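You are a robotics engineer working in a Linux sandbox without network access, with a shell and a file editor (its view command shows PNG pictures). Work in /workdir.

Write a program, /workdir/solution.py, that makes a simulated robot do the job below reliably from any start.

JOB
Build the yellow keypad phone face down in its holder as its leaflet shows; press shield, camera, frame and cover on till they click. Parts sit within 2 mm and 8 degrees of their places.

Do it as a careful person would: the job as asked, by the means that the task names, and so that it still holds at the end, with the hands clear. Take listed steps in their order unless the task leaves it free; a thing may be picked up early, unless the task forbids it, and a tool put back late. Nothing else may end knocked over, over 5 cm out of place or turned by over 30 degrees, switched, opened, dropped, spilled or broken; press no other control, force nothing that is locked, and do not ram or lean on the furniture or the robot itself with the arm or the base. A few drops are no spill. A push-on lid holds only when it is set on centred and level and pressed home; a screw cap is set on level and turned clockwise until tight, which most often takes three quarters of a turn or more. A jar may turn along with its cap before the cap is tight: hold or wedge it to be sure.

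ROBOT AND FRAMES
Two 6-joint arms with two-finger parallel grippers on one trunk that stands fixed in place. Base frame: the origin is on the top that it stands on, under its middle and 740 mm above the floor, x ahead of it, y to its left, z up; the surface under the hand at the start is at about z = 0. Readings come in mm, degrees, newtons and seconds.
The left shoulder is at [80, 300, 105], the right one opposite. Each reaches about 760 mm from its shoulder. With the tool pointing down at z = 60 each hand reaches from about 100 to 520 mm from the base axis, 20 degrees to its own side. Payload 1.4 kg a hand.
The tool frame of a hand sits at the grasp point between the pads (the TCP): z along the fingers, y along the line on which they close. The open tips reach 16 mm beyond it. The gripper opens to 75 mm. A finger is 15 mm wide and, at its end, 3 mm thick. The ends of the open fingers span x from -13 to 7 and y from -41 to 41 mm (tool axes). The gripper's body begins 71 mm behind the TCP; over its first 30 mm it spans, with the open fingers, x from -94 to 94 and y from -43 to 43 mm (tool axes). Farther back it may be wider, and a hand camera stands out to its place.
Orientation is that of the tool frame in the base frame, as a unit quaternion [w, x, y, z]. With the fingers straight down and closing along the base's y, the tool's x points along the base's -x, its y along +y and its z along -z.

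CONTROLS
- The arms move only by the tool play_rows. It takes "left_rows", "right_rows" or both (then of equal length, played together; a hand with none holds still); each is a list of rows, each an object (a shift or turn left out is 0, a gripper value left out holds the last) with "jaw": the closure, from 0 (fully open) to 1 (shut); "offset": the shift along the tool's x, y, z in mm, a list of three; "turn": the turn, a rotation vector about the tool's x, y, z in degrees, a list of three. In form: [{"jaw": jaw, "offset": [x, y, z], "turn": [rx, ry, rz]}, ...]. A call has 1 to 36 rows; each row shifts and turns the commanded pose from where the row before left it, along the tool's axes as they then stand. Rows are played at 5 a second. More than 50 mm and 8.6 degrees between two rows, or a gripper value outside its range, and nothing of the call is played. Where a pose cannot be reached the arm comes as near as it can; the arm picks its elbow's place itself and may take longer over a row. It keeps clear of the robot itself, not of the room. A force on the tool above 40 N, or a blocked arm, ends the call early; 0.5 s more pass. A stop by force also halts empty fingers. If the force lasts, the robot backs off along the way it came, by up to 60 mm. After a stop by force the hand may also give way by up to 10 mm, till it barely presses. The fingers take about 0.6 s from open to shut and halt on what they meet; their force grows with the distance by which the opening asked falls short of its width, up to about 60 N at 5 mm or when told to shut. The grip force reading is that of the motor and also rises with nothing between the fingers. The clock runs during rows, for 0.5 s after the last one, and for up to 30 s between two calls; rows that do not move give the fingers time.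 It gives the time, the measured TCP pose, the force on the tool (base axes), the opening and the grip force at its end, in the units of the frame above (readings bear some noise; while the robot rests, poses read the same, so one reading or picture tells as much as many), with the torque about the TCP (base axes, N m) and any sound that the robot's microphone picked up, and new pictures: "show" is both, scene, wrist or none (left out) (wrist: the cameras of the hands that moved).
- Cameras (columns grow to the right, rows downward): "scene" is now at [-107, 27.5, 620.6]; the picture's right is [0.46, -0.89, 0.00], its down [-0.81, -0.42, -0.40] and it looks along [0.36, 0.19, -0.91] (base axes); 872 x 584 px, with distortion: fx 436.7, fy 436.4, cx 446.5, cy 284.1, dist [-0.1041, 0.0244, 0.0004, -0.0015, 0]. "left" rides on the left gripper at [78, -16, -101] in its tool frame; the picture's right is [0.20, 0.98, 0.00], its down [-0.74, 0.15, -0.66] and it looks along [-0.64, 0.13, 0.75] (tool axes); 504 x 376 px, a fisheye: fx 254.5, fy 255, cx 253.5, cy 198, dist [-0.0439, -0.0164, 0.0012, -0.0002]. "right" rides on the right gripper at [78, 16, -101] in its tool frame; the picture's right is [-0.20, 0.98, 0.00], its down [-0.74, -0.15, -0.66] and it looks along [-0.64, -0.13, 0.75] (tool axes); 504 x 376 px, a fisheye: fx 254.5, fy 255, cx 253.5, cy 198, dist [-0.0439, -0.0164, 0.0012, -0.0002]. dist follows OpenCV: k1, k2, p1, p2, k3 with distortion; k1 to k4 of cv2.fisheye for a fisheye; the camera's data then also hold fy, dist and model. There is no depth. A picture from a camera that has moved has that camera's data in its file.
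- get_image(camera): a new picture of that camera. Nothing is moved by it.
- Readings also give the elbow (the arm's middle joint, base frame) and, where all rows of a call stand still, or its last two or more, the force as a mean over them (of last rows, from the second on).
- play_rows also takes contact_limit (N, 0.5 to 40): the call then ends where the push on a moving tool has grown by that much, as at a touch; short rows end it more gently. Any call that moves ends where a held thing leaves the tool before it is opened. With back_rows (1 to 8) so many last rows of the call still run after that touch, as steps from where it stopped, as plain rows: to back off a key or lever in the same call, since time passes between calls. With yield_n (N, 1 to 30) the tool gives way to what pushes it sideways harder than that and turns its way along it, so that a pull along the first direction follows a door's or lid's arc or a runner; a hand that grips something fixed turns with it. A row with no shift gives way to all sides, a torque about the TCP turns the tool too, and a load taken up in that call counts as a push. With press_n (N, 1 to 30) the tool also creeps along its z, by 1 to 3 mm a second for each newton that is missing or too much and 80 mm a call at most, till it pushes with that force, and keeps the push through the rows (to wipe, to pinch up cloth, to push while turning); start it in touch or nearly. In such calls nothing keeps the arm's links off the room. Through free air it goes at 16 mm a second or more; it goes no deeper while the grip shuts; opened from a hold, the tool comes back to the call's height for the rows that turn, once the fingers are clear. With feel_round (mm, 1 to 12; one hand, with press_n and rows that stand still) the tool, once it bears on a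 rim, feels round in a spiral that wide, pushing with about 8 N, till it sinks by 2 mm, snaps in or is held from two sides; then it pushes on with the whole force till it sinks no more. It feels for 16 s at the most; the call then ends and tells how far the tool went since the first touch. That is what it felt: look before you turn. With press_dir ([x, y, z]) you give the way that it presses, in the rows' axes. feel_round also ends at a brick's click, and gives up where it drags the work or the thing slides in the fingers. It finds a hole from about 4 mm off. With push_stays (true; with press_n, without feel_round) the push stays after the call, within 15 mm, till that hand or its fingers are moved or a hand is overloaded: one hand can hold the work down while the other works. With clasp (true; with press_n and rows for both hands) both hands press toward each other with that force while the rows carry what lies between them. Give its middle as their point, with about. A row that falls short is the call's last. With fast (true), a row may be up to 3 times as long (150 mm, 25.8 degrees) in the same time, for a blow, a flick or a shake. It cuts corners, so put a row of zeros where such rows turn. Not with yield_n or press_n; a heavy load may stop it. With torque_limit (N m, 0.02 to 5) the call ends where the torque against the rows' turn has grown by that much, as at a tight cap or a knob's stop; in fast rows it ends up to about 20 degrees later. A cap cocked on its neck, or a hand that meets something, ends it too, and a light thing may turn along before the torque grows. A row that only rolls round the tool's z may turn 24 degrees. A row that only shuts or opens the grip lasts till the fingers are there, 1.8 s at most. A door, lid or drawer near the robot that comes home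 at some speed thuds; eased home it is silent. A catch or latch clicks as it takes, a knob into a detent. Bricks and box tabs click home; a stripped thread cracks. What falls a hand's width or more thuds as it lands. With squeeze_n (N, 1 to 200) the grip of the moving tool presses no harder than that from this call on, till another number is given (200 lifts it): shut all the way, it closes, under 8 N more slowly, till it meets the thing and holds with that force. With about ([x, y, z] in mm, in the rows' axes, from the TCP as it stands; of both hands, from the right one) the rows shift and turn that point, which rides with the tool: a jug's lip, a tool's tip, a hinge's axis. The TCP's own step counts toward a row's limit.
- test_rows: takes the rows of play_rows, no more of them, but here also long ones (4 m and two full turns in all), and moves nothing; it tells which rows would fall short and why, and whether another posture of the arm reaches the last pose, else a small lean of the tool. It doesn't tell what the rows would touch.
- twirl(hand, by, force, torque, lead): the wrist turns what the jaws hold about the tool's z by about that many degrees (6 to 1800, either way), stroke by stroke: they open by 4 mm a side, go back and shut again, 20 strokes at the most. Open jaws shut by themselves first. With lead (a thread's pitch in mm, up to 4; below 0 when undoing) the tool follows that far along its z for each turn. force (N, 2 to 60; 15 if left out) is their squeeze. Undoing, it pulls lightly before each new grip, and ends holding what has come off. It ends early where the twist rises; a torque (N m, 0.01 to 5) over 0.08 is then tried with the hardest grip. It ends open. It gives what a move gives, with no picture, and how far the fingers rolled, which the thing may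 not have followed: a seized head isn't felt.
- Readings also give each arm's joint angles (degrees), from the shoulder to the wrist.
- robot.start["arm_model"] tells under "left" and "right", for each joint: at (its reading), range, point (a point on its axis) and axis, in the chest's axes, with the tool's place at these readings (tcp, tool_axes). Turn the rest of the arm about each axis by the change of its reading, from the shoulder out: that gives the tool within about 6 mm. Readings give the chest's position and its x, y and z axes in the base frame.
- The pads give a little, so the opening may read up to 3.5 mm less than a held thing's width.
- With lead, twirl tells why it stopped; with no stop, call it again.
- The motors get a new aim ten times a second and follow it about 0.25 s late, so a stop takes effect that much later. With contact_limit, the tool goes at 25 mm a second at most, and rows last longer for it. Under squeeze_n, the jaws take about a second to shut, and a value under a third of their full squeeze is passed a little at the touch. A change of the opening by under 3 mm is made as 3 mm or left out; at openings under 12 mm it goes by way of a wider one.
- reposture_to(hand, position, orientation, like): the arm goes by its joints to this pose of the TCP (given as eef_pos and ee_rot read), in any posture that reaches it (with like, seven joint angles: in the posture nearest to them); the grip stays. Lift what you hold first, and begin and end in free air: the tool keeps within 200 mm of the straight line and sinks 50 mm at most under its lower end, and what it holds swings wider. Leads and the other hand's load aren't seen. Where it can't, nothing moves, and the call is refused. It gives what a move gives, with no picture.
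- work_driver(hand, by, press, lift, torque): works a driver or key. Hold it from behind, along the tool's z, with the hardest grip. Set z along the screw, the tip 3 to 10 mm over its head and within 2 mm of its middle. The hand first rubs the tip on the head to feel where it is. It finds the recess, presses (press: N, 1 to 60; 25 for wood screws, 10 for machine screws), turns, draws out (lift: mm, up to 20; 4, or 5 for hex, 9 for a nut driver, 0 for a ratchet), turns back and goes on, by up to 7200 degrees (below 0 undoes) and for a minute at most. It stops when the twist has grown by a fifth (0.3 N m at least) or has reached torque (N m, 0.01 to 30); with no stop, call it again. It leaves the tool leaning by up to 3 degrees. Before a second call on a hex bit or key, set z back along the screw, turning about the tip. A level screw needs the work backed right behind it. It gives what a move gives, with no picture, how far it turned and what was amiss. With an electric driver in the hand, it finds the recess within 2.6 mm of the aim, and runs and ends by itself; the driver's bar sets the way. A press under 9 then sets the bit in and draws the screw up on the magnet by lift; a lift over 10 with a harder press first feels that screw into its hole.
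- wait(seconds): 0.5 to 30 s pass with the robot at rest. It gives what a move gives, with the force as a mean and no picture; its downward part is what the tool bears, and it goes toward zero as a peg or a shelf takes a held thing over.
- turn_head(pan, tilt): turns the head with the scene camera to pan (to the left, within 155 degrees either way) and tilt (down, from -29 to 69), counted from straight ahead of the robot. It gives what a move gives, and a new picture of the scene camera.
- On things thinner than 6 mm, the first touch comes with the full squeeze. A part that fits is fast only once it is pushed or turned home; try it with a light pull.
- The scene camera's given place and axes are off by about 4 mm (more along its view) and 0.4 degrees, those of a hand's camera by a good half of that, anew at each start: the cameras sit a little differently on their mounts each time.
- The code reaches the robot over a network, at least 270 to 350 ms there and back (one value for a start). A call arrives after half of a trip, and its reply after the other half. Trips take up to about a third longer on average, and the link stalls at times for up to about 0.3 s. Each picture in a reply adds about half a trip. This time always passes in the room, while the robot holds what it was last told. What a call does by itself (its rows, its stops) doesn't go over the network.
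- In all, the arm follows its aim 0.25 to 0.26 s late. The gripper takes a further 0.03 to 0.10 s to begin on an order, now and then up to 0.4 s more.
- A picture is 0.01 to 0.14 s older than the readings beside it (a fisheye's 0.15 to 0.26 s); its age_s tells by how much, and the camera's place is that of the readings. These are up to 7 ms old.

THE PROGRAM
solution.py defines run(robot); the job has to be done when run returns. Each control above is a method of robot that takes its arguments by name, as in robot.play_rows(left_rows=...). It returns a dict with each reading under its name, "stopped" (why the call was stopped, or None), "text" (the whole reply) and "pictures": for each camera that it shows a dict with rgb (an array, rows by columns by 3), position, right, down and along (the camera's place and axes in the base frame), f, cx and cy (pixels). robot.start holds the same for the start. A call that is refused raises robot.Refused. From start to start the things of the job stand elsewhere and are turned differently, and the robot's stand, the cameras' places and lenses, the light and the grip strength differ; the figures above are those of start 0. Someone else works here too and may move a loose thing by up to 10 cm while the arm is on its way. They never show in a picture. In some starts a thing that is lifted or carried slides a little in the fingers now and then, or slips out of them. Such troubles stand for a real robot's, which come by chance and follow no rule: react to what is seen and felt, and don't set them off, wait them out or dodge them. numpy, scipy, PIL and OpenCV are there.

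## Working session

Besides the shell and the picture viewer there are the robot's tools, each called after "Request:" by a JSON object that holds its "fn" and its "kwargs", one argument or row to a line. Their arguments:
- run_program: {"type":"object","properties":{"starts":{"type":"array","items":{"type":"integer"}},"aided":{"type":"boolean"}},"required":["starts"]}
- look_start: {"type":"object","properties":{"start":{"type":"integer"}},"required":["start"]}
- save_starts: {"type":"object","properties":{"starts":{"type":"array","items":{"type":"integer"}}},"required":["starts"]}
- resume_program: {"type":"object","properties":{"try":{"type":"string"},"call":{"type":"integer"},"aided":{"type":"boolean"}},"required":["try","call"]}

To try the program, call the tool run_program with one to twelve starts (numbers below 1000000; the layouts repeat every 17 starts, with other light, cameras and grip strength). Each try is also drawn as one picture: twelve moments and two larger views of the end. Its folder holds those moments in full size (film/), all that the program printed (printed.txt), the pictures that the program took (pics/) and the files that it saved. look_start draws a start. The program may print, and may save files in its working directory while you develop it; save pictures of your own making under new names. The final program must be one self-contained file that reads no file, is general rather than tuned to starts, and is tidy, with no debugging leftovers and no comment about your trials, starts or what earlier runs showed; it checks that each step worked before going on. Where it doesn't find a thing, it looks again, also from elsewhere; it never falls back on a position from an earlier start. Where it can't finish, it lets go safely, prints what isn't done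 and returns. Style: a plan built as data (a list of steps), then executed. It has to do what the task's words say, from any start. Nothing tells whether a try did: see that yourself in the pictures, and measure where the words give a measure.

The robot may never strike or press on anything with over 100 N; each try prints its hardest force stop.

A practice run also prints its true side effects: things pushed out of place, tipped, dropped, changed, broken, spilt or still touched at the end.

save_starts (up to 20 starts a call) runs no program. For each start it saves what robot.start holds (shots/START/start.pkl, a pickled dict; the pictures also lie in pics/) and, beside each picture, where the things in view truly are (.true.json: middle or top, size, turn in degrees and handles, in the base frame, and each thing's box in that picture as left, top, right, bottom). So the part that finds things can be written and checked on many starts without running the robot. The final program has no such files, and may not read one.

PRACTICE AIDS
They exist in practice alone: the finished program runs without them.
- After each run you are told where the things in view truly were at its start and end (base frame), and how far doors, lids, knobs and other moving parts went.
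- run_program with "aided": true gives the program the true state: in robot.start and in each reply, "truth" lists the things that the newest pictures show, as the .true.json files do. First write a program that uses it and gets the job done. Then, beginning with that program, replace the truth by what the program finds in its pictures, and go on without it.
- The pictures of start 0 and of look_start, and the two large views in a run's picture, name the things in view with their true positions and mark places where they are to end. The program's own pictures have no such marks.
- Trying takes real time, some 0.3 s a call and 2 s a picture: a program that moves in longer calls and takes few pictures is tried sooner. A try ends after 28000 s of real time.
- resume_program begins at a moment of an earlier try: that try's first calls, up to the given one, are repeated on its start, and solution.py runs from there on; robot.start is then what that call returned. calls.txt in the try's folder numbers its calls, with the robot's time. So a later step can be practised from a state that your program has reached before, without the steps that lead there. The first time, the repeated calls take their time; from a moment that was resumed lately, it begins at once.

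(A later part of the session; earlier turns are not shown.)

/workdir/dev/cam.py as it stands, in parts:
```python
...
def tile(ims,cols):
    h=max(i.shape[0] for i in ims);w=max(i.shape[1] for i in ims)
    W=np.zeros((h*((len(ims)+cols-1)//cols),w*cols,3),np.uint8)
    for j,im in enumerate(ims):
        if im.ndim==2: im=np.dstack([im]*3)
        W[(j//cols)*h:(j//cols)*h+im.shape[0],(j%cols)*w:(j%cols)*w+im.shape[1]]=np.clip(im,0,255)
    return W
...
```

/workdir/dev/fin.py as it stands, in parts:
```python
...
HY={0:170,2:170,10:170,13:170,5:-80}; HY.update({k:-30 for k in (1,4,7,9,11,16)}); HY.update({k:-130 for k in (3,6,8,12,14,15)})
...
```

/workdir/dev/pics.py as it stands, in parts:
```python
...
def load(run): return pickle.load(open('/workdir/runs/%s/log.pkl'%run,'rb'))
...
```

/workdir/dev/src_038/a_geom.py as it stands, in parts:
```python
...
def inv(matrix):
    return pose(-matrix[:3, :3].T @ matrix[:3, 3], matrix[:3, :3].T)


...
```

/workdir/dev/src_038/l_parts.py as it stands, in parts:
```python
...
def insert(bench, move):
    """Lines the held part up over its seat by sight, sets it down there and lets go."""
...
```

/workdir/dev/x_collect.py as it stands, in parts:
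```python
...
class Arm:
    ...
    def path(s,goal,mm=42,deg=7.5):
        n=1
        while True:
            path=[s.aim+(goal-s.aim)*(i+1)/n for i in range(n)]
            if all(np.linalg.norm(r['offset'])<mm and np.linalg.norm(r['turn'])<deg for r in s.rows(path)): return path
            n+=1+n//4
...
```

```bash
cd /workdir/dev; cat > tl.py <<'EOF'
from w import *
import sys
from fin import HY
def track(s):
    d=glob.glob(f'/workdir/runs/04*_start{s}')[0]; out=[]
    for f in sorted(glob.glob(d+'/pics/*.json')):
        side=f.split('_')[-1][:-5]
        if side=='scene': continue
        j=json.load(open(f)); sg=1 if side=='left' else -1
        Rc=np.array([[0.20*sg,0.98,0],[-0.74,0.15*sg,-0.66],[-0.64,0.13*sg,0.75]]).T
        Rw=np.array([j['right'],j['down'],j['along']]).T@np.linalg.inv(Rc)
        out.append((int(f.split('/')[-1][:3]),side,np.array(j['position'])+Rw@(np.array([0,0,17.8])-[78,-16*sg,-101]),f[:-5]+'.png'))
    return out
if __name__=='__main__':
  for s in map(int,sys.argv[1:]):
    T=track(s); seg=[]
    for i,side,p,f in T:
        at=abs(p[0]-345)<75 and abs(p[1]-HY[s%17])<36
        low=p[2]<(42 if at else 30)
        if not low: 
            seg.append(None); continue
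        lab='H%+d'%(p[0]-345) if at else '(%d,%d)'%tuple(p[:2])
        prev=[x for x in seg if x]
        if prev and np.hypot(*(prev[-1][3][:2]-p[:2]))<9 and i-prev[-1][1]<8: prev[-1][1]=i
        else: seg.append([i,i,side[0].upper()+lab,p])
    print(s,' '.join('%d-%d:%s'%tuple(x[:3]) for x in seg if x)); print()
EOF
python3 tl.py 85 86 87 88 89 90 91 92 93 94 95 96
```

```text
85 16-19:LH+2 24-28:L(283,369) 35-37:L(299,275) 43-47:LH+3 58-65:L(249,-52) 69-81:LH+56 91-93:L(271,22) 98-102:LH-27 125-129:L(160,152) 131-137:LH+21 150-151:L(276,366) 155-161:LH+3 178-182:L(430,238) 186-188:LH+36 197-198:LH+38 207-212:L(328,-47) 217-224:LH+55 233-234:LH+56 244-251:L(407,-42) 260-271:LH+37 342-351:R(443,-27) 357-358:R(286,43) 364-371:R(469,-30) 373-373:R(363,37) 381-386:L(353,36) 390-393:LH+57 403-403:L(485,-35) 419-419:LH-4 428-430:L(274,23) 435-449:LH-48 461-463:L(249,456) 467-478:LH+4 486-489:LH+28 499-499:L(445,39) 510-510:LH-4 518-519:L(220,541) 524-529:LH+2 538-539:LH+4

86 19-21:R(352,-149) 25-28:RH-1 34-36:L(389,182) 40-42:L(389,97) 48-55:LH+2 70-73:R(164,-210) 78-86:RH+57 97-98:R(185,-130) 103-109:RH-31 119-133:RH-34 156-159:L(462,-30) 160-173:LH+27 185-187:L(382,183) 192-221:LH+3 239-242:R(225,38) 245-266:RH+32 274-275:RH+38 287-290:R(241,-221) 295-298:RH+55 307-307:RH+57 314-316:R(313,-227) 321-331:RH+33 387-390:R(353,-205) 394-394:R(186,-132) 404-406:R(182,-131) 411-414:RH+57 422-429:R(389,-231) 431-435:RH-8 443-446:R(352,-230) 451-461:RH-52 474-475:L(373,265) 479-483:LH+1 494-494:RH+30 502-503:R(357,-150) 518-518:RH-7 527-530:L(366,346) 535-545:LH+1 555-555:RH+4

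87 16-19:LH+0 24-28:L(325,385) 35-37:L(335,295) 41-46:LH+0 57-63:L(254,-14) 66-71:LH+58 82-85:L(275,61) 88-95:LH-33 137-140:L(506,-24) 145-146:L(339,298) 158-162:L(336,292) 163-168:LH+23 181-182:L(315,382) 186-203:LH+4 218-222:L(115,9) 224-231:LH+36 240-243:LH+34 250-252:L(330,-13) 257-267:LH+55 276-279:LH+56 288-293:L(406,-12) 298-316:LH+38 330-336:L(511,255) 338-347:LH+55 385-391:L(485,-14) 400-405:LH-3 414-418:L(444,-17) 423-426:LH-49 438-440:L(293,467) 444-446:LH+4 454-456:LH+27 465-466:L(447,64) 471-472:LH-5 480-482:L(271,552) 487-494:LH+3 502-504:LH+1

88 19-23:R(446,-243) 26-32:RH+0 41-42:L(378,70) 49-51:R(371,-12) 55-61:RH+2 72-77:R(260,-320) 83-91:RH+57 101-103:R(282,-236) 107-117:RH-32 135-139:R(182,-51) 142-146:RH+25 159-164:R(373,74) 169-196:RH+6 211-216:R(210,-115) 218-222:RH+35 231-232:RH+36 241-243:R(336,-322) 248-258:RH+56 267-268:RH+57 274-277:R(407,-322) 282-289:RH+35 325-326:R(210,-208) 329-329:R(204,-216) 331-336:RH+56 345-346:R(486,-319) 354-361:RH-8 370-372:R(448,-320) 377-378:RH-48 391-393:L(369,152) 397-398:L(373,-14) 406-408:R(373,-13) 412-418:RH+3 427-428:RH+26 436-440:R(448,-244) 443-448:RH-7 457-458:L(367,240) 462-463:L(372,-17) 471-472:R(373,-14) 480-480:RH+2 491-491:RH+0

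89 19-21:R(372,-114) 25-26:RH+2 32-35:L(386,174) 40-43:L(372,86) 48-52:LH+1 69-72:R(190,-197) 77-82:RH+59 93-94:R(201,-114) 99-103:RH-34 137-138:R(144,-186) 139-142:R(132,-197) 145-153:R(282,-113) 157-161:RH+20 174-177:L(378,171) 182-189:LH+1 205-209:R(484,-115) 212-214:RH+32 222-223:RH+37 232-237:R(265,-199) 251-251:RH+55 262-262:RH+58 269-273:R(340,-198) 278-284:RH+34 301-306:R(486,-7) 317-322:L(486,-38) 327-327:LH+58 336-346:R(414,-193) 348-353:RH-9 362-365:R(380,-198) 370-379:RH-50 392-394:L(381,263) 408-409:L(394,196) 415-417:LH+0 426-427:RH+30 436-437:R(372,-117) 442-447:RH-9 457-459:L(383,350) 473-473:LH+0 486-486:RH+2

90 19-22:R(433,-165) 25-28:RH+0 37-41:L(242,119) 48-49:R(215,50) 55-59:RH+0 72-74:R(251,-242) 79-84:RH+56 94-97:R(263,-157) 102-106:RH-34 130-133:R(121,-115) 135-147:RH+22 161-165:L(236,121) 170-171:L(223,37) 179-181:R(215,50) 185-200:RH+2 223-223:R(262,-266) 224-226:R(253,-267) 229-232:RH+33 241-244:RH+30 252-253:R(324,-243) 258-265:RH+48 274-278:RH+58 286-288:R(396,-246) 293-305:RH+31 355-355:R(201,-301) 356-361:R(191,-300) 364-378:RH+51 386-389:R(473,-248) 399-402:RH-11 410-417:R(437,-245) 422-428:RH-54 449-450:L(252,204) 454-455:L(220,38) 463-464:R(214,48) 468-473:RH+0 481-484:RH+24 493-495:R(436,-166) 500-510:RH-10 535-536:L(266,290) 540-540:L(222,37) 548-552:R(215,50) 557-569:RH+0 581-581:RH-3

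91 20-23:R(459,-230) 26-29:RH-2 36-42:R(417,-33) 48-53:RH+3 65-66:R(267,-306) 71-107:RH+57 117-119:R(285,-223) 124-136:RH-33 161-161:R(115,-180) 162-162:R(121,-171) 163-165:R(116,-180) 168-172:RH+24 185-190:R(421,53) 195-221:RH+4 241-244:R(484,-331) 246-252:RH+34 261-263:RH+33 271-274:R(341,-306) 277-277:R(332,-307) 279-286:RH+51 295-298:RH+54 307-311:R(414,-310) 314-325:RH+35 349-353:R(406,13) 358-363:RH+52 371-385:RH+52 393-395:R(494,-310) 404-409:RH-8 417-422:R(454,-310) 426-431:RH-50 444-447:L(428,137) 452-495:LH+10 504-506:RH+27 516-520:R(454,-232) 523-541:RH-9 550-552:L(431,223) 565-568:LH+11 577-580:RH+0

92 19-21:R(450,-126) 25-29:RH+0 35-37:L(286,199) 41-44:L(306,113) 49-64:LH+2 78-79:R(260,-203) 86-107:RH+58 117-118:R(277,-125) 122-133:RH-33 151-155:R(180,-47) 157-163:RH+23 177-179:L(282,194) 183-202:LH+4 227-231:L(502,26) 235-243:LH+34 253-256:RH+38 263-266:R(336,-206) 272-278:RH+57 287-291:RH+60 298-303:R(407,-205) 308-310:RH+34 354-364:RH+32 423-431:L(453,0) 434-438:LH+58 448-457:R(483,-205) 459-469:RH-6 477-481:R(447,-205) 487-491:RH-51 508-509:L(251,279) 514-523:LH+5 533-535:RH+30 543-545:R(446,-127) 550-554:RH-6 582-583:L(221,361) 598-599:L(304,296) 614-614:LH+2 624-624:RH+2

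93 19-22:R(463,-256) 25-28:RH+0 32-34:R(264,52) 43-46:L(253,57) 52-60:R(263,-32) 64-69:RH-1 81-83:R(260,-304) 88-125:RH+59 134-138:R(291,-240) 142-147:RH-28 170-172:R(373,-261) 177-186:R(370,-249) 190-197:RH+22 209-213:R(251,46) 218-223:RH+2 250-253:R(474,-348) 256-259:RH+34 268-270:RH+34 277-280:R(333,-314) 285-291:RH+53 300-301:RH+54 308-309:R(407,-324) 314-322:RH+34 347-353:R(495,-131) 357-360:RH+55 368-382:R(484,-336) 384-389:RH-8 398-400:R(449,-330) 405-417:RH-50 433-435:L(233,143) 439-439:L(262,-30) 447-450:R(266,-33) 454-457:RH+3 466-468:RH+25 476-478:R(458,-258) 483-486:RH-7 515-516:L(220,231) 520-528:L(261,-29) 534-539:RH+1 548-548:RH+0

94 19-22:R(344,-117) 26-27:RH-1 36-39:L(421,178) 45-47:L(414,87) 54-56:LH+2 72-81:R(152,-179) 88-100:RH+60 110-111:R(171,-98) 116-120:RH-33 140-141:L(223,4) 147-154:LH+23 166-169:L(414,178) 184-203:LH+0 232-234:R(490,-27) 246-246:RH+30 258-258:RH+37 270-271:R(226,-190) 285-285:RH+54 298-298:RH+55 305-307:R(305,-197) 312-328:RH+32 339-339:RH+32 362-367:R(447,-66) 380-380:RH+55 388-390:R(381,-203) 399-404:RH-9 412-413:R(345,-200) 419-446:RH-52 460-461:L(401,268) 475-484:LH+0 495-495:RH+30 504-506:R(346,-119) 512-512:RH-10 522-523:L(392,360) 535-535:LH-1 545-545:RH+2

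95 16-20:LH-1 25-28:L(349,385) 35-41:L(326,299) 42-47:LH+0 58-66:L(249,-37) 67-96:LH+55 106-108:L(266,40) 112-117:LH-28 149-149:L(157,267) 150-151:L(169,267) 152-154:L(154,267) 158-161:L(324,296) 173-176:L(328,301) 178-185:LH+22 198-201:L(342,383) 203-213:LH+5 228-232:L(123,89) 234-244:LH+35 253-255:LH+35 264-267:L(323,-35) 271-276:LH+57 284-288:LH+53 295-297:L(401,-31) 303-307:LH+38 340-345:L(228,-50) 350-375:LH+56 384-386:L(479,-30) 395-405:LH-1 413-415:L(435,-35) 420-428:LH-49 440-445:L(355,469) 447-451:LH+3 460-462:LH+26 470-471:L(437,46) 476-479:LH-6 488-490:L(370,554) 495-497:LH+2 506-508:LH+1

96 19-21:R(449,-120) 25-29:RH-2 34-40:L(389,192) 44-45:L(389,102) 51-57:LH+1 70-73:R(267,-223) 78-86:RH+56 96-97:R(275,-145) 102-114:RH-33 134-139:R(481,-18) 140-155:R(359,-141) 157-160:RH+23 174-179:L(384,190) 184-188:LH+1 204-208:R(238,101) 211-213:RH+32 222-224:RH+36 231-235:R(345,-213) 239-263:RH+55 271-287:RH+56 295-297:RH+57 304-308:R(418,-203) 310-317:RH+31 331-336:R(181,-85) 338-343:RH+56 352-353:R(491,-194) 371-378:R(497,-194) 379-407:RH-10 415-416:R(452,-199) 421-426:RH-53 438-440:L(376,278) 446-448:LH+1 460-460:RH+28 469-475:R(445,-124) 478-487:RH-8 497-499:L(366,364) 507-507:LH+0 519-519:RH+0
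```

```bash
cd /workdir/dev; cat > cs.py <<'EOF'
from tl import *
def strip(s,ids,crop=(150,120,350,300),k=0.9):
    ims=[]
    for i,side,p,f in track(s):
        if i in ids:
            im=cv2.imread(f)[crop[1]:crop[3],crop[0]:crop[2],::-1].copy(); im=cv2.resize(im,None,fx=k,fy=k,interpolation=cv2.INTER_CUBIC)
            cv2.putText(im,'%d/%d z%d'%(s,i,p[2]),(3,13),0,0.45,(255,0,0),1); ims.append(im)
    return ims
def out(ims,name,cols=7): cv2.imwrite(f'/workdir/dev/{name}.png',np.asarray(tile(ims,cols)).astype(np.uint8)[...,::-1])
EOF
python3 - <<'EOF'
import os; os.chdir('/workdir/dev')
import sys; sys.path.insert(0,'.')
from cs import *
for s,a,b in ((92,302,356),(96,350,380)):
    print(s,' '.join('%d%s(%d,%d,%d)'%(i,side[0],*p) for i,side,p,f in track(s) if a<=i<=b))
out(strip(92,set(range(302,316))|set(range(346,360))),'c1')
out(strip(96,set(range(350,382))|set(range(398,412,3))),'c2')
EOF
```

```text
92 302r(404,-206,11) 303r(404,-206,11) 305r(402,-207,31) 306r(377,-14,55) 307r(381,-13,42) 308r(379,-13,40) 309r(381,-12,41) 310r(380,-12,30) 314r(377,-13,53) 315r(366,14,53) 317r(406,-25,59) 352r(377,-11,61) 353r(379,-9,43) 354r(377,-10,31) 355r(377,-10,33) 356r(376,-11,32)
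96 350r(422,-35,53) 351r(488,-197,34) 352r(491,-194,17) 353r(489,-196,7) 359r(491,-195,30) 362r(438,-197,108) 363r(473,-198,111) 365r(478,-168,115) 366r(491,-223,114) 367r(491,-195,59) 368r(494,-165,60) 369r(505,-222,58) 370r(494,-194,36) 371r(497,-194,17) 372r(494,-194,7) 378r(495,-194,26) 379r(334,-36,39) 380r(338,-32,41)
```

View /workdir/dev/c1.png

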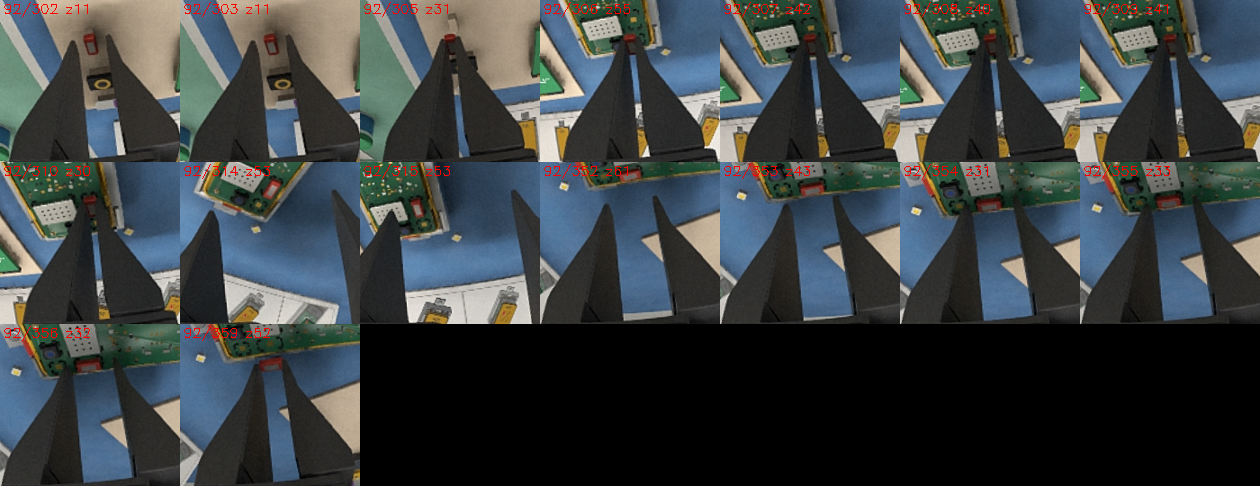

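View /workdir/dev/c2.png

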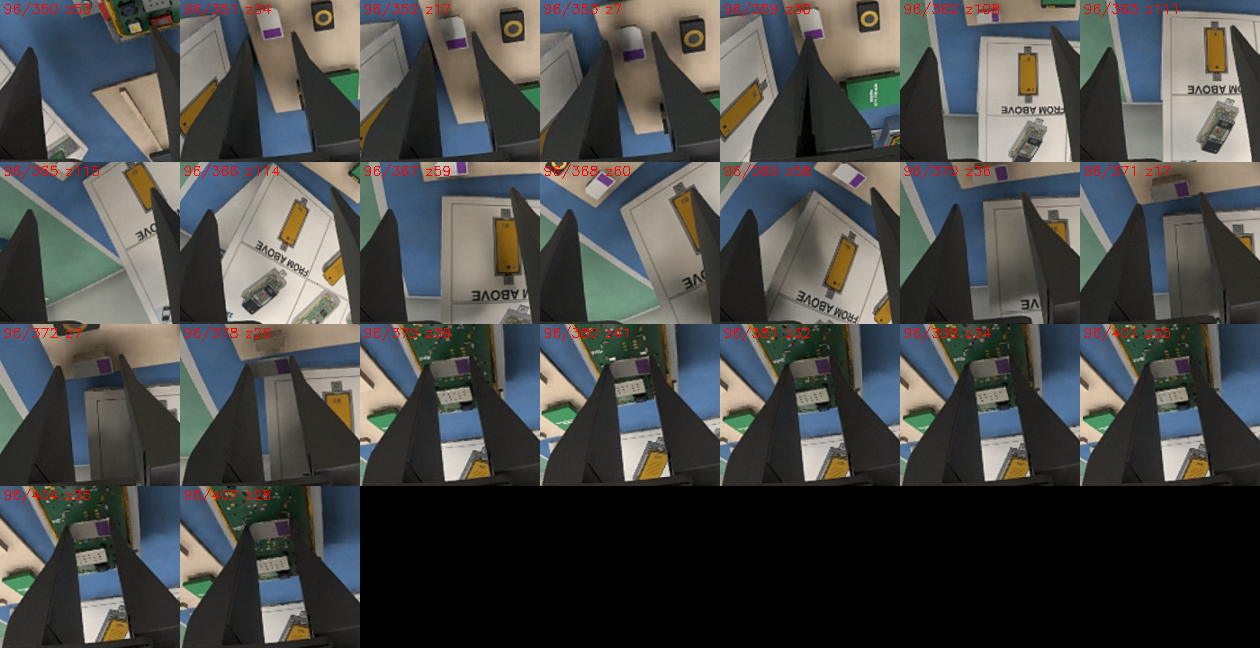

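```bash
cd /workdir/dev; python3 - <<'EOF'
import sys; sys.path.insert(0,'.')
from cs import *
for s in range(85,97):
    T=track(s); seg=[]; last=None
    for n,(i,side,p,f) in enumerate(T):
        if p[2]>92 and i>14:
            if last==n-1 or (seg and i-seg[-1][1]<5): seg[-1][1]=i; seg[-1][2]+=1
            else: seg.append([i,i,1,p])
            last=n
    print(s,' '.join('%d-%d x%d (%d,%d)'%(a,b,c,p[0],p[1]) for a,b,c,p in seg))
def pickn(s,a,b,n=14):
    ids=[i for i,_,_,_ in track(s) if a<=i<=b]; ids=[ids[int(k)] for k in np.unique(np.round(np.linspace(0,len(ids)-1,n)))]
    ims=strip(s,set(ids)); return ims+[np.zeros_like(ims[0])]*(n-len(ims))
out(pickn(91,270,290)+pickn(91,444,503)+pickn(86,239,273)+pickn(96,235,294),'c1')
EOF
```

```text
85 15-15 x1 (411,13) 111-115 x4 (162,182) 169-173 x4 (313,192) 278-320 x36 (450,199) 325-335 x10 (286,324)
86 15-16 x2 (210,-181) 141-148 x6 (160,6) 229-231 x3 (238,33) 338-343 x5 (441,-154)
87 15-15 x1 (411,45) 103-112 x7 (166,193) 117-128 x8 (317,44) 211-213 x3 (112,10) 324-326 x3 (490,254) 355-365 x10 (447,350) 370-379 x8 (314,45)
88 15-16 x2 (298,-280) 125-129 x4 (163,-96) 204-206 x3 (211,-123) 297-312 x14 (314,-97)
89 15-16 x2 (231,-166) 112-123 x9 (155,13) 198-200 x3 (466,-127) 291-293 x3 (455,-32) 400-403 x4 (393,137)
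90 15-16 x2 (288,-206) 115-119 x4 (152,-39) 207-215 x7 (307,-39) 312-316 x4 (157,-187)
91 16-17 x2 (307,-266) 145-148 x4 (157,-95) 228-235 x6 (312,-98) 332-342 x9 (314,-247)
92 15-16 x2 (294,-164) 141-145 x4 (162,0) 210-215 x5 (308,6) 371-374 x3 (419,-10) 586-591 x5 (334,253)
93 15-16 x2 (308,-268) 155-163 x7 (171,-123) 231-243 x11 (311,-255) 329-331 x3 (456,-141)
94 15-16 x2 (202,-156) 128-132 x4 (151,16) 211-220 x8 (304,-10) 346-348 x3 (426,-80)
95 15-15 x1 (405,26) 126-130 x4 (165,199) 156-156 x1 (188,265) 221-223 x3 (125,87) 315-333 x16 (313,202)
96 15-16 x2 (307,-178) 122-129 x6 (163,-6) 196-198 x3 (245,98) 324-326 x3 (186,-83) 362-366 x4 (438,-197)
```

View /workdir/dev/c1.png

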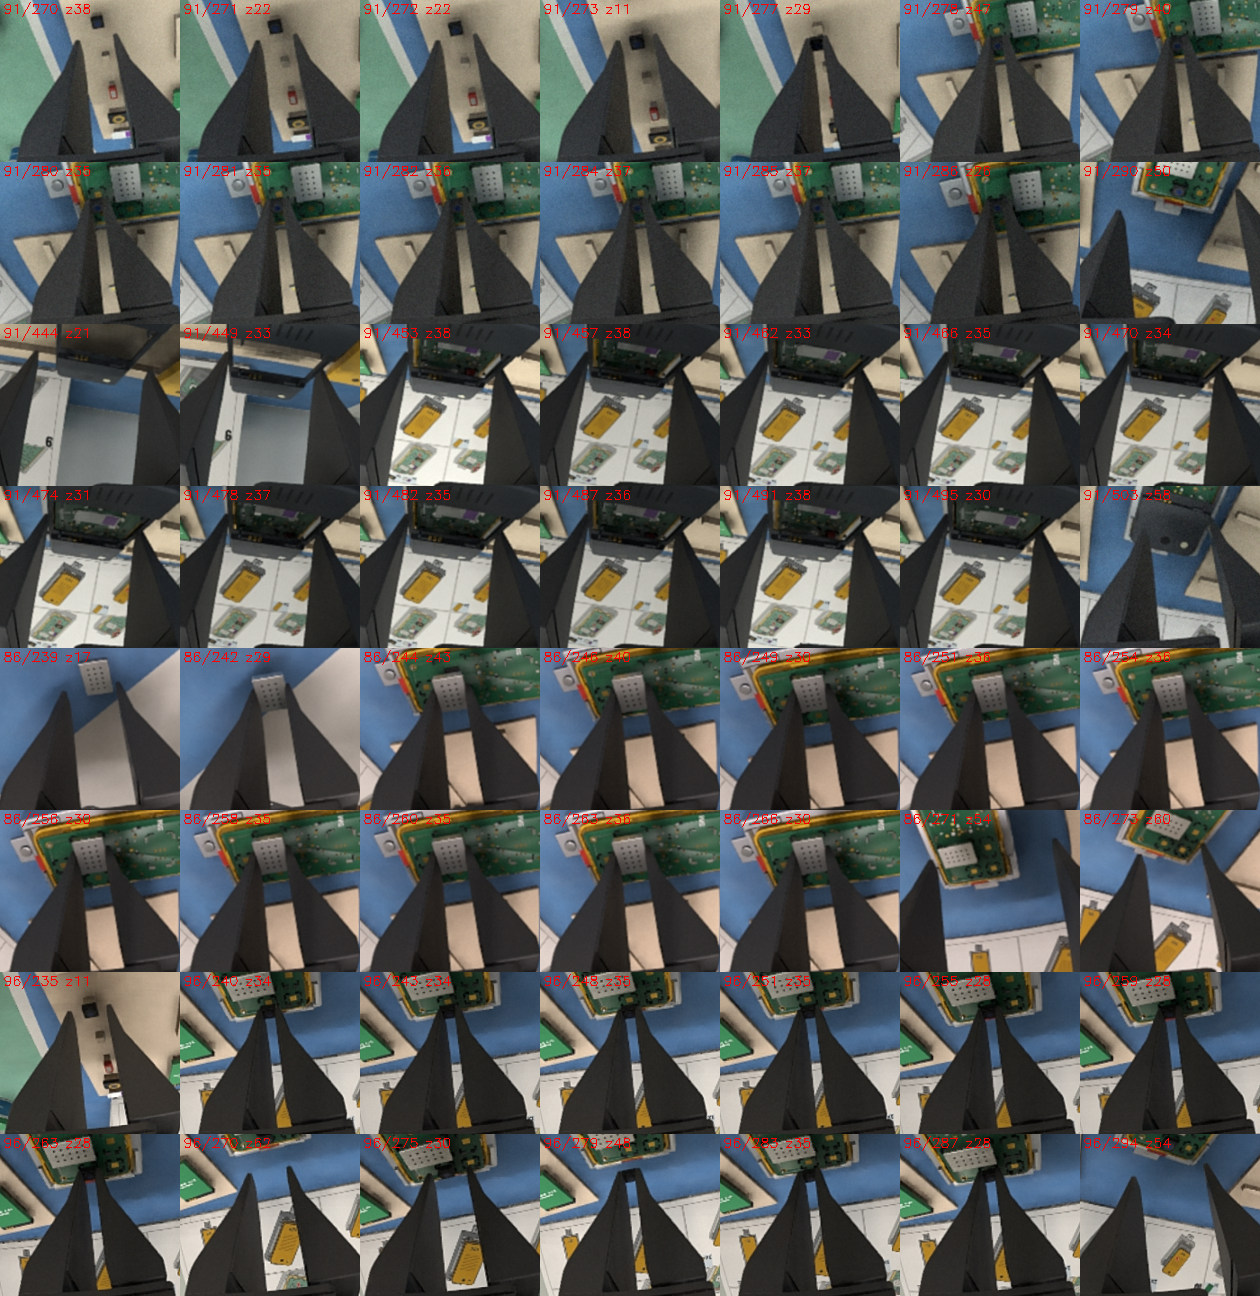

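```bash
cd /workdir/dev; python3 - <<'EOF'
import sys; sys.path.insert(0,'.')
from cs import *
def pickn(s,a,b,n=10):
    ids=[i for i,_,_,_ in track(s) if a<=i<=b]; ids=[ids[int(k)] for k in np.unique(np.round(np.linspace(0,len(ids)-1,n)))]
    ims=strip(s,set(ids),crop=(60,20,450,320),k=0.64); return ims+[np.zeros_like(ims[0])]*(n-len(ims))
for s,a,b in ((89,392,412),(92,582,602)): print(s,' '.join('%d%s(%d,%d,%d)'%(i,side[0],*p) for i,side,p,f in track(s) if a<=i<=b))
out(pickn(89,394,411)+pickn(92,583,601)+pickn(87,347,397),'c1',5)
def pk(s,a,b,n=14):
    ids=[i for i,_,_,_ in track(s) if a<=i<=b]; ids=[ids[int(k)] for k in np.unique(np.round(np.linspace(0,len(ids)-1,n)))]
    ims=strip(s,set(ids)); return ims+[np.zeros_like(ims[0])]*(n-len(ims))
out(pk(95,149,178)+pk(96,134,158)+pk(93,170,191)+pk(93,366,385,7)+pk(90,354,365,7),'c2')
EOF
```

```text
89 392l(381,263,26) 393l(378,262,14) 394l(377,262,13) 396l(378,262,39) 398l(395,134,56) 400l(393,137,113) 401l(391,196,108) 402l(390,166,108) 403l(411,220,109) 404l(389,196,58) 405l(389,165,58) 406l(409,217,58) 407l(391,196,42) 408l(394,196,24) 409l(391,197,13) 412l(390,197,39)
92 582l(221,361,25) 583l(213,360,12) 585l(212,360,37) 586l(334,253,114) 588l(335,253,110) 589l(306,295,110) 590l(314,266,109) 591l(318,321,111) 593l(302,298,54) 594l(310,269,53) 595l(316,326,55) 596l(305,296,51) 597l(312,297,32) 598l(304,296,10) 599l(305,296,10) 601l(304,297,33) 602l(347,-30,58)
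```

View /workdir/dev/c1.png

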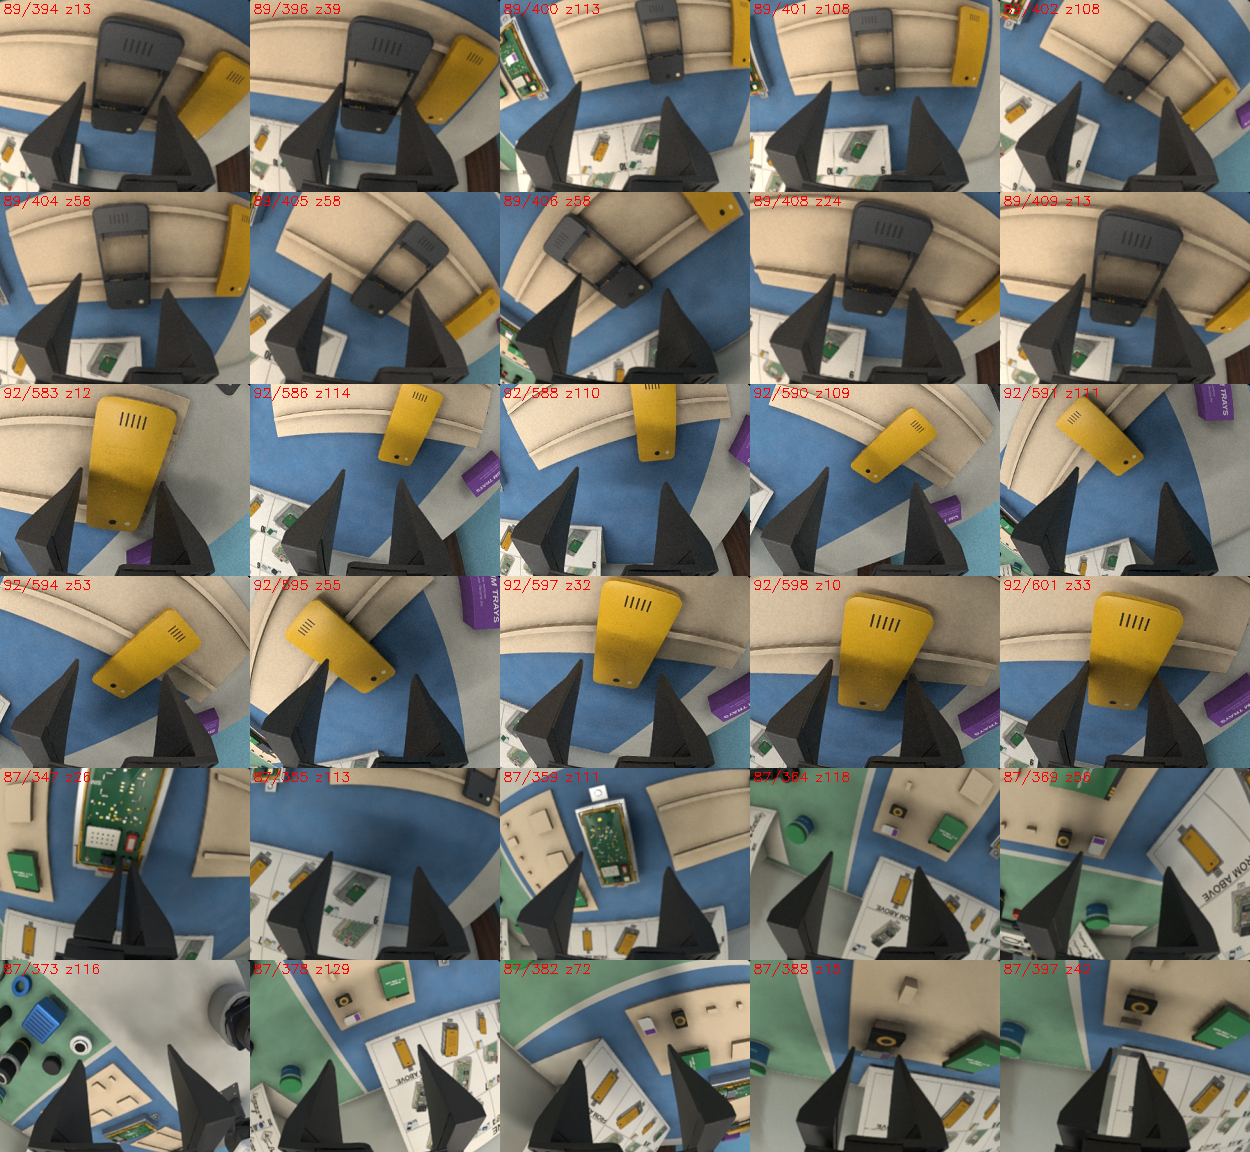

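View /workdir/dev/c2.png

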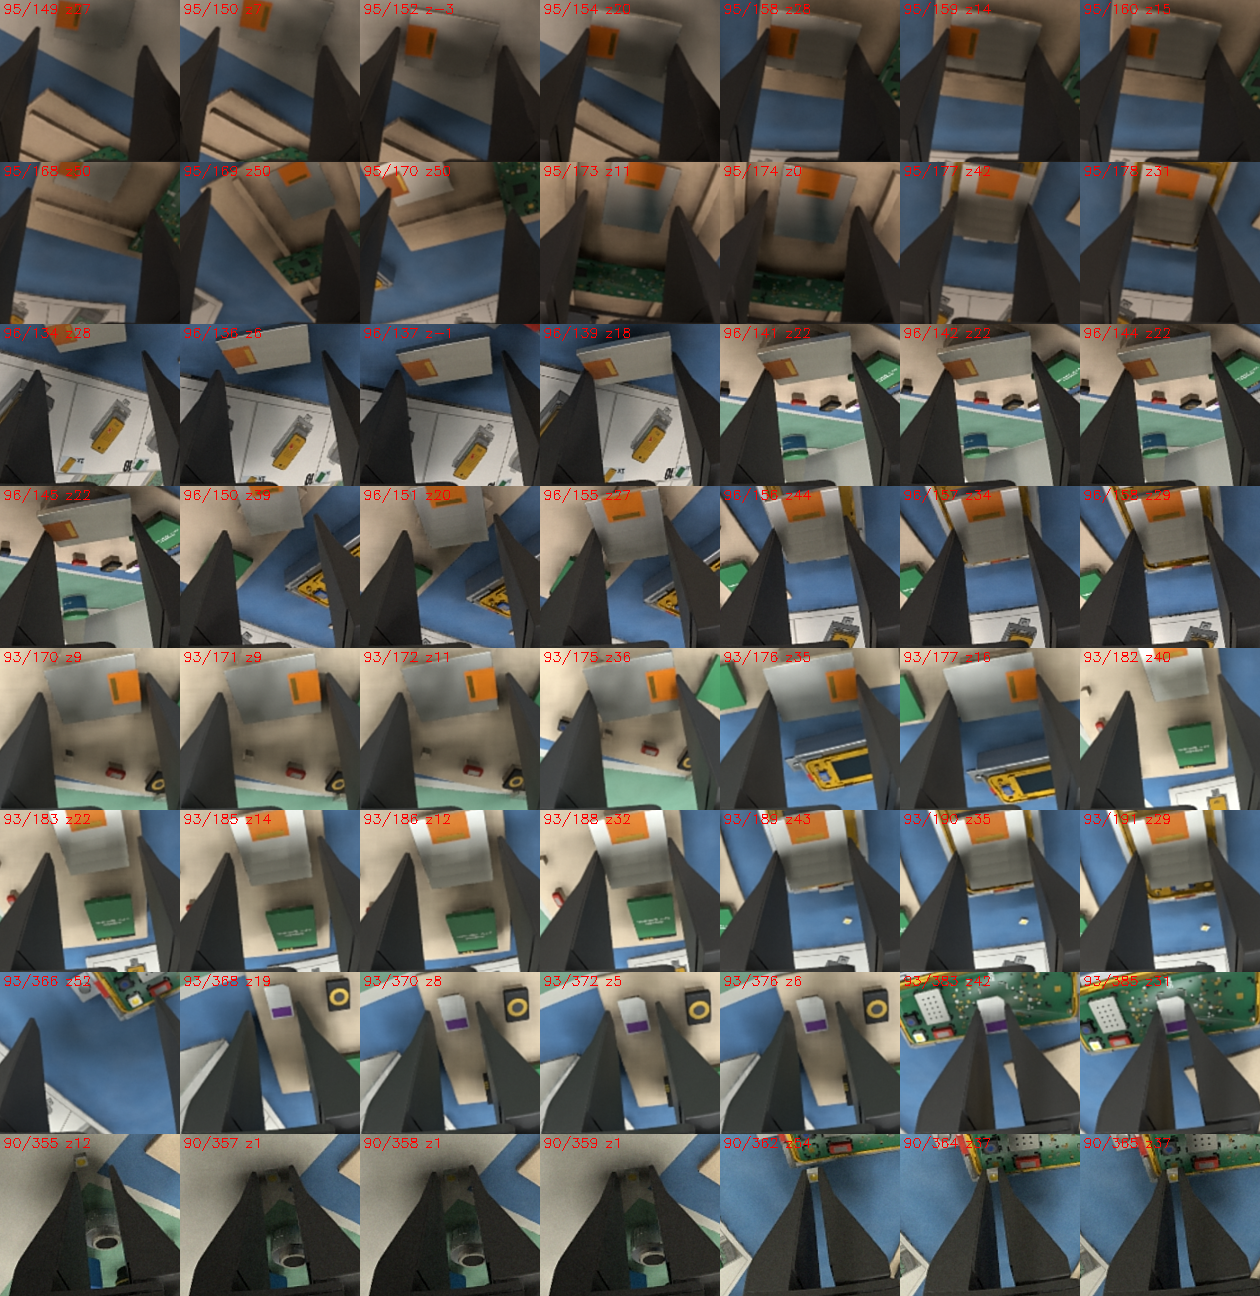

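```bash
cd /workdir; md5sum solution.py runs/040_start*/solution.py | awk '{print $1}' | uniq -c; grep -nE "truth|pickle|imread|open\(|sleep|trial|TODO|debug" solution.py; grep -nE "(#|\"\"\").*\b(starts?|runs|tries|earlier)\b" solution.py; ls runs/040_start85/film | tail -4
python3 - <<'EOF'
import cv2,glob,numpy as np
ims=[]
for s in range(85,97):
    im=cv2.imread(f'/workdir/runs/040_start{s}/film.png')[600:1000,20:620]
    im=cv2.resize(im,None,fx=0.7,fy=0.7,interpolation=cv2.INTER_AREA); cv2.putText(im,str(s),(5,270),0,0.8,(0,0,255),2); ims.append(im)
cv2.imwrite('/workdir/dev/ends.png',np.vstack([np.hstack(ims[i:i+3]) for i in range(0,12,3)]))
EOF
```

```text
     13 5f41f216fb5fc9d1fcbaa29bd80238d8
08_986s.png
09_1156s.png
10_1427s.png
11_1735s.png
```

View /workdir/dev/ends.png

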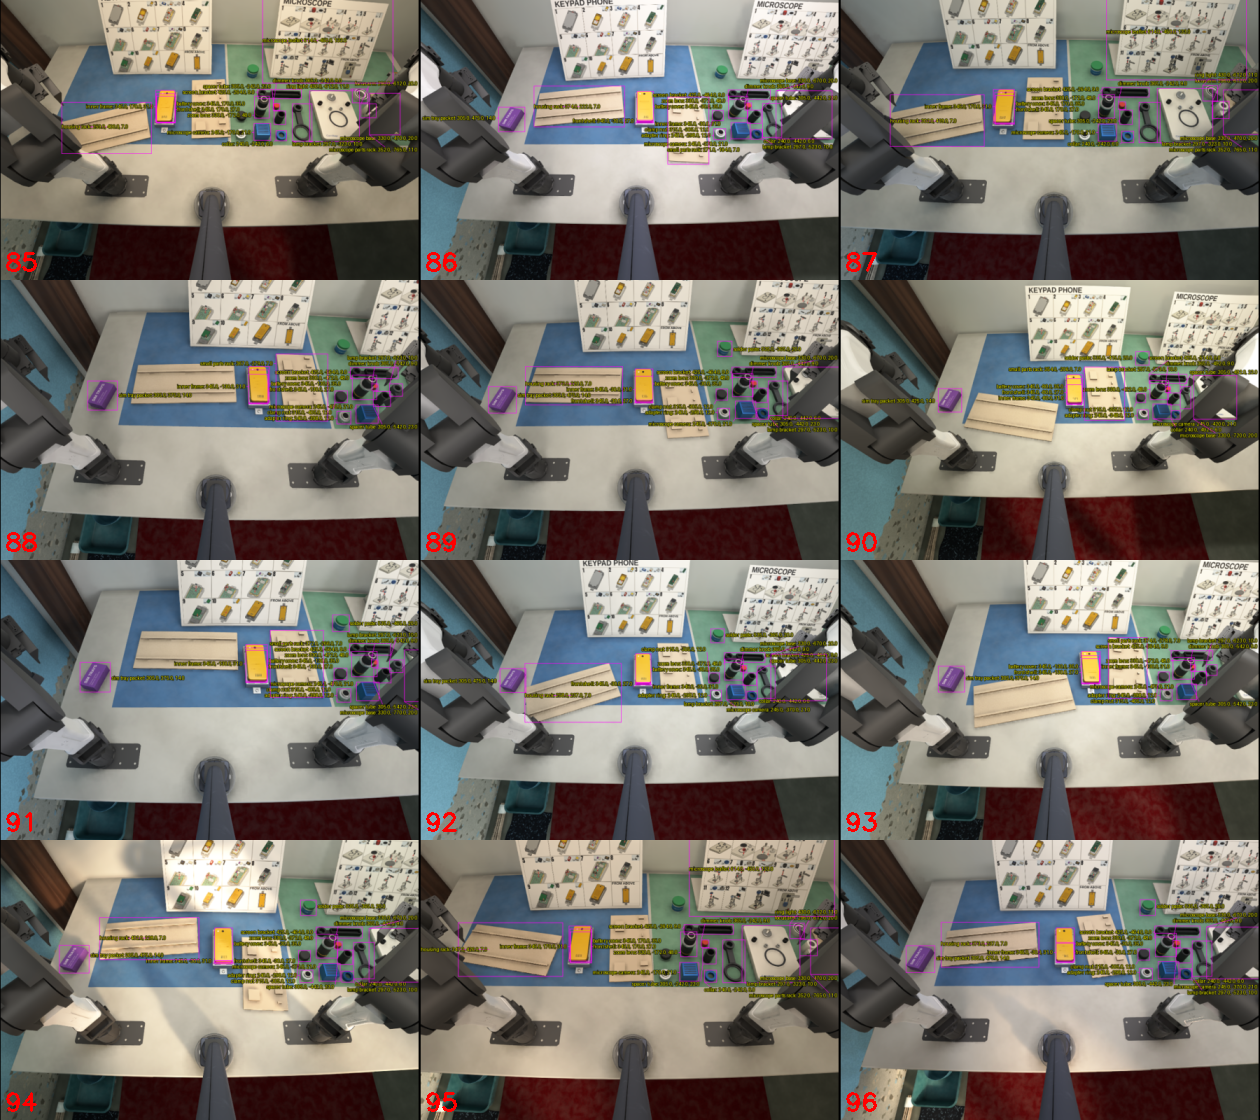

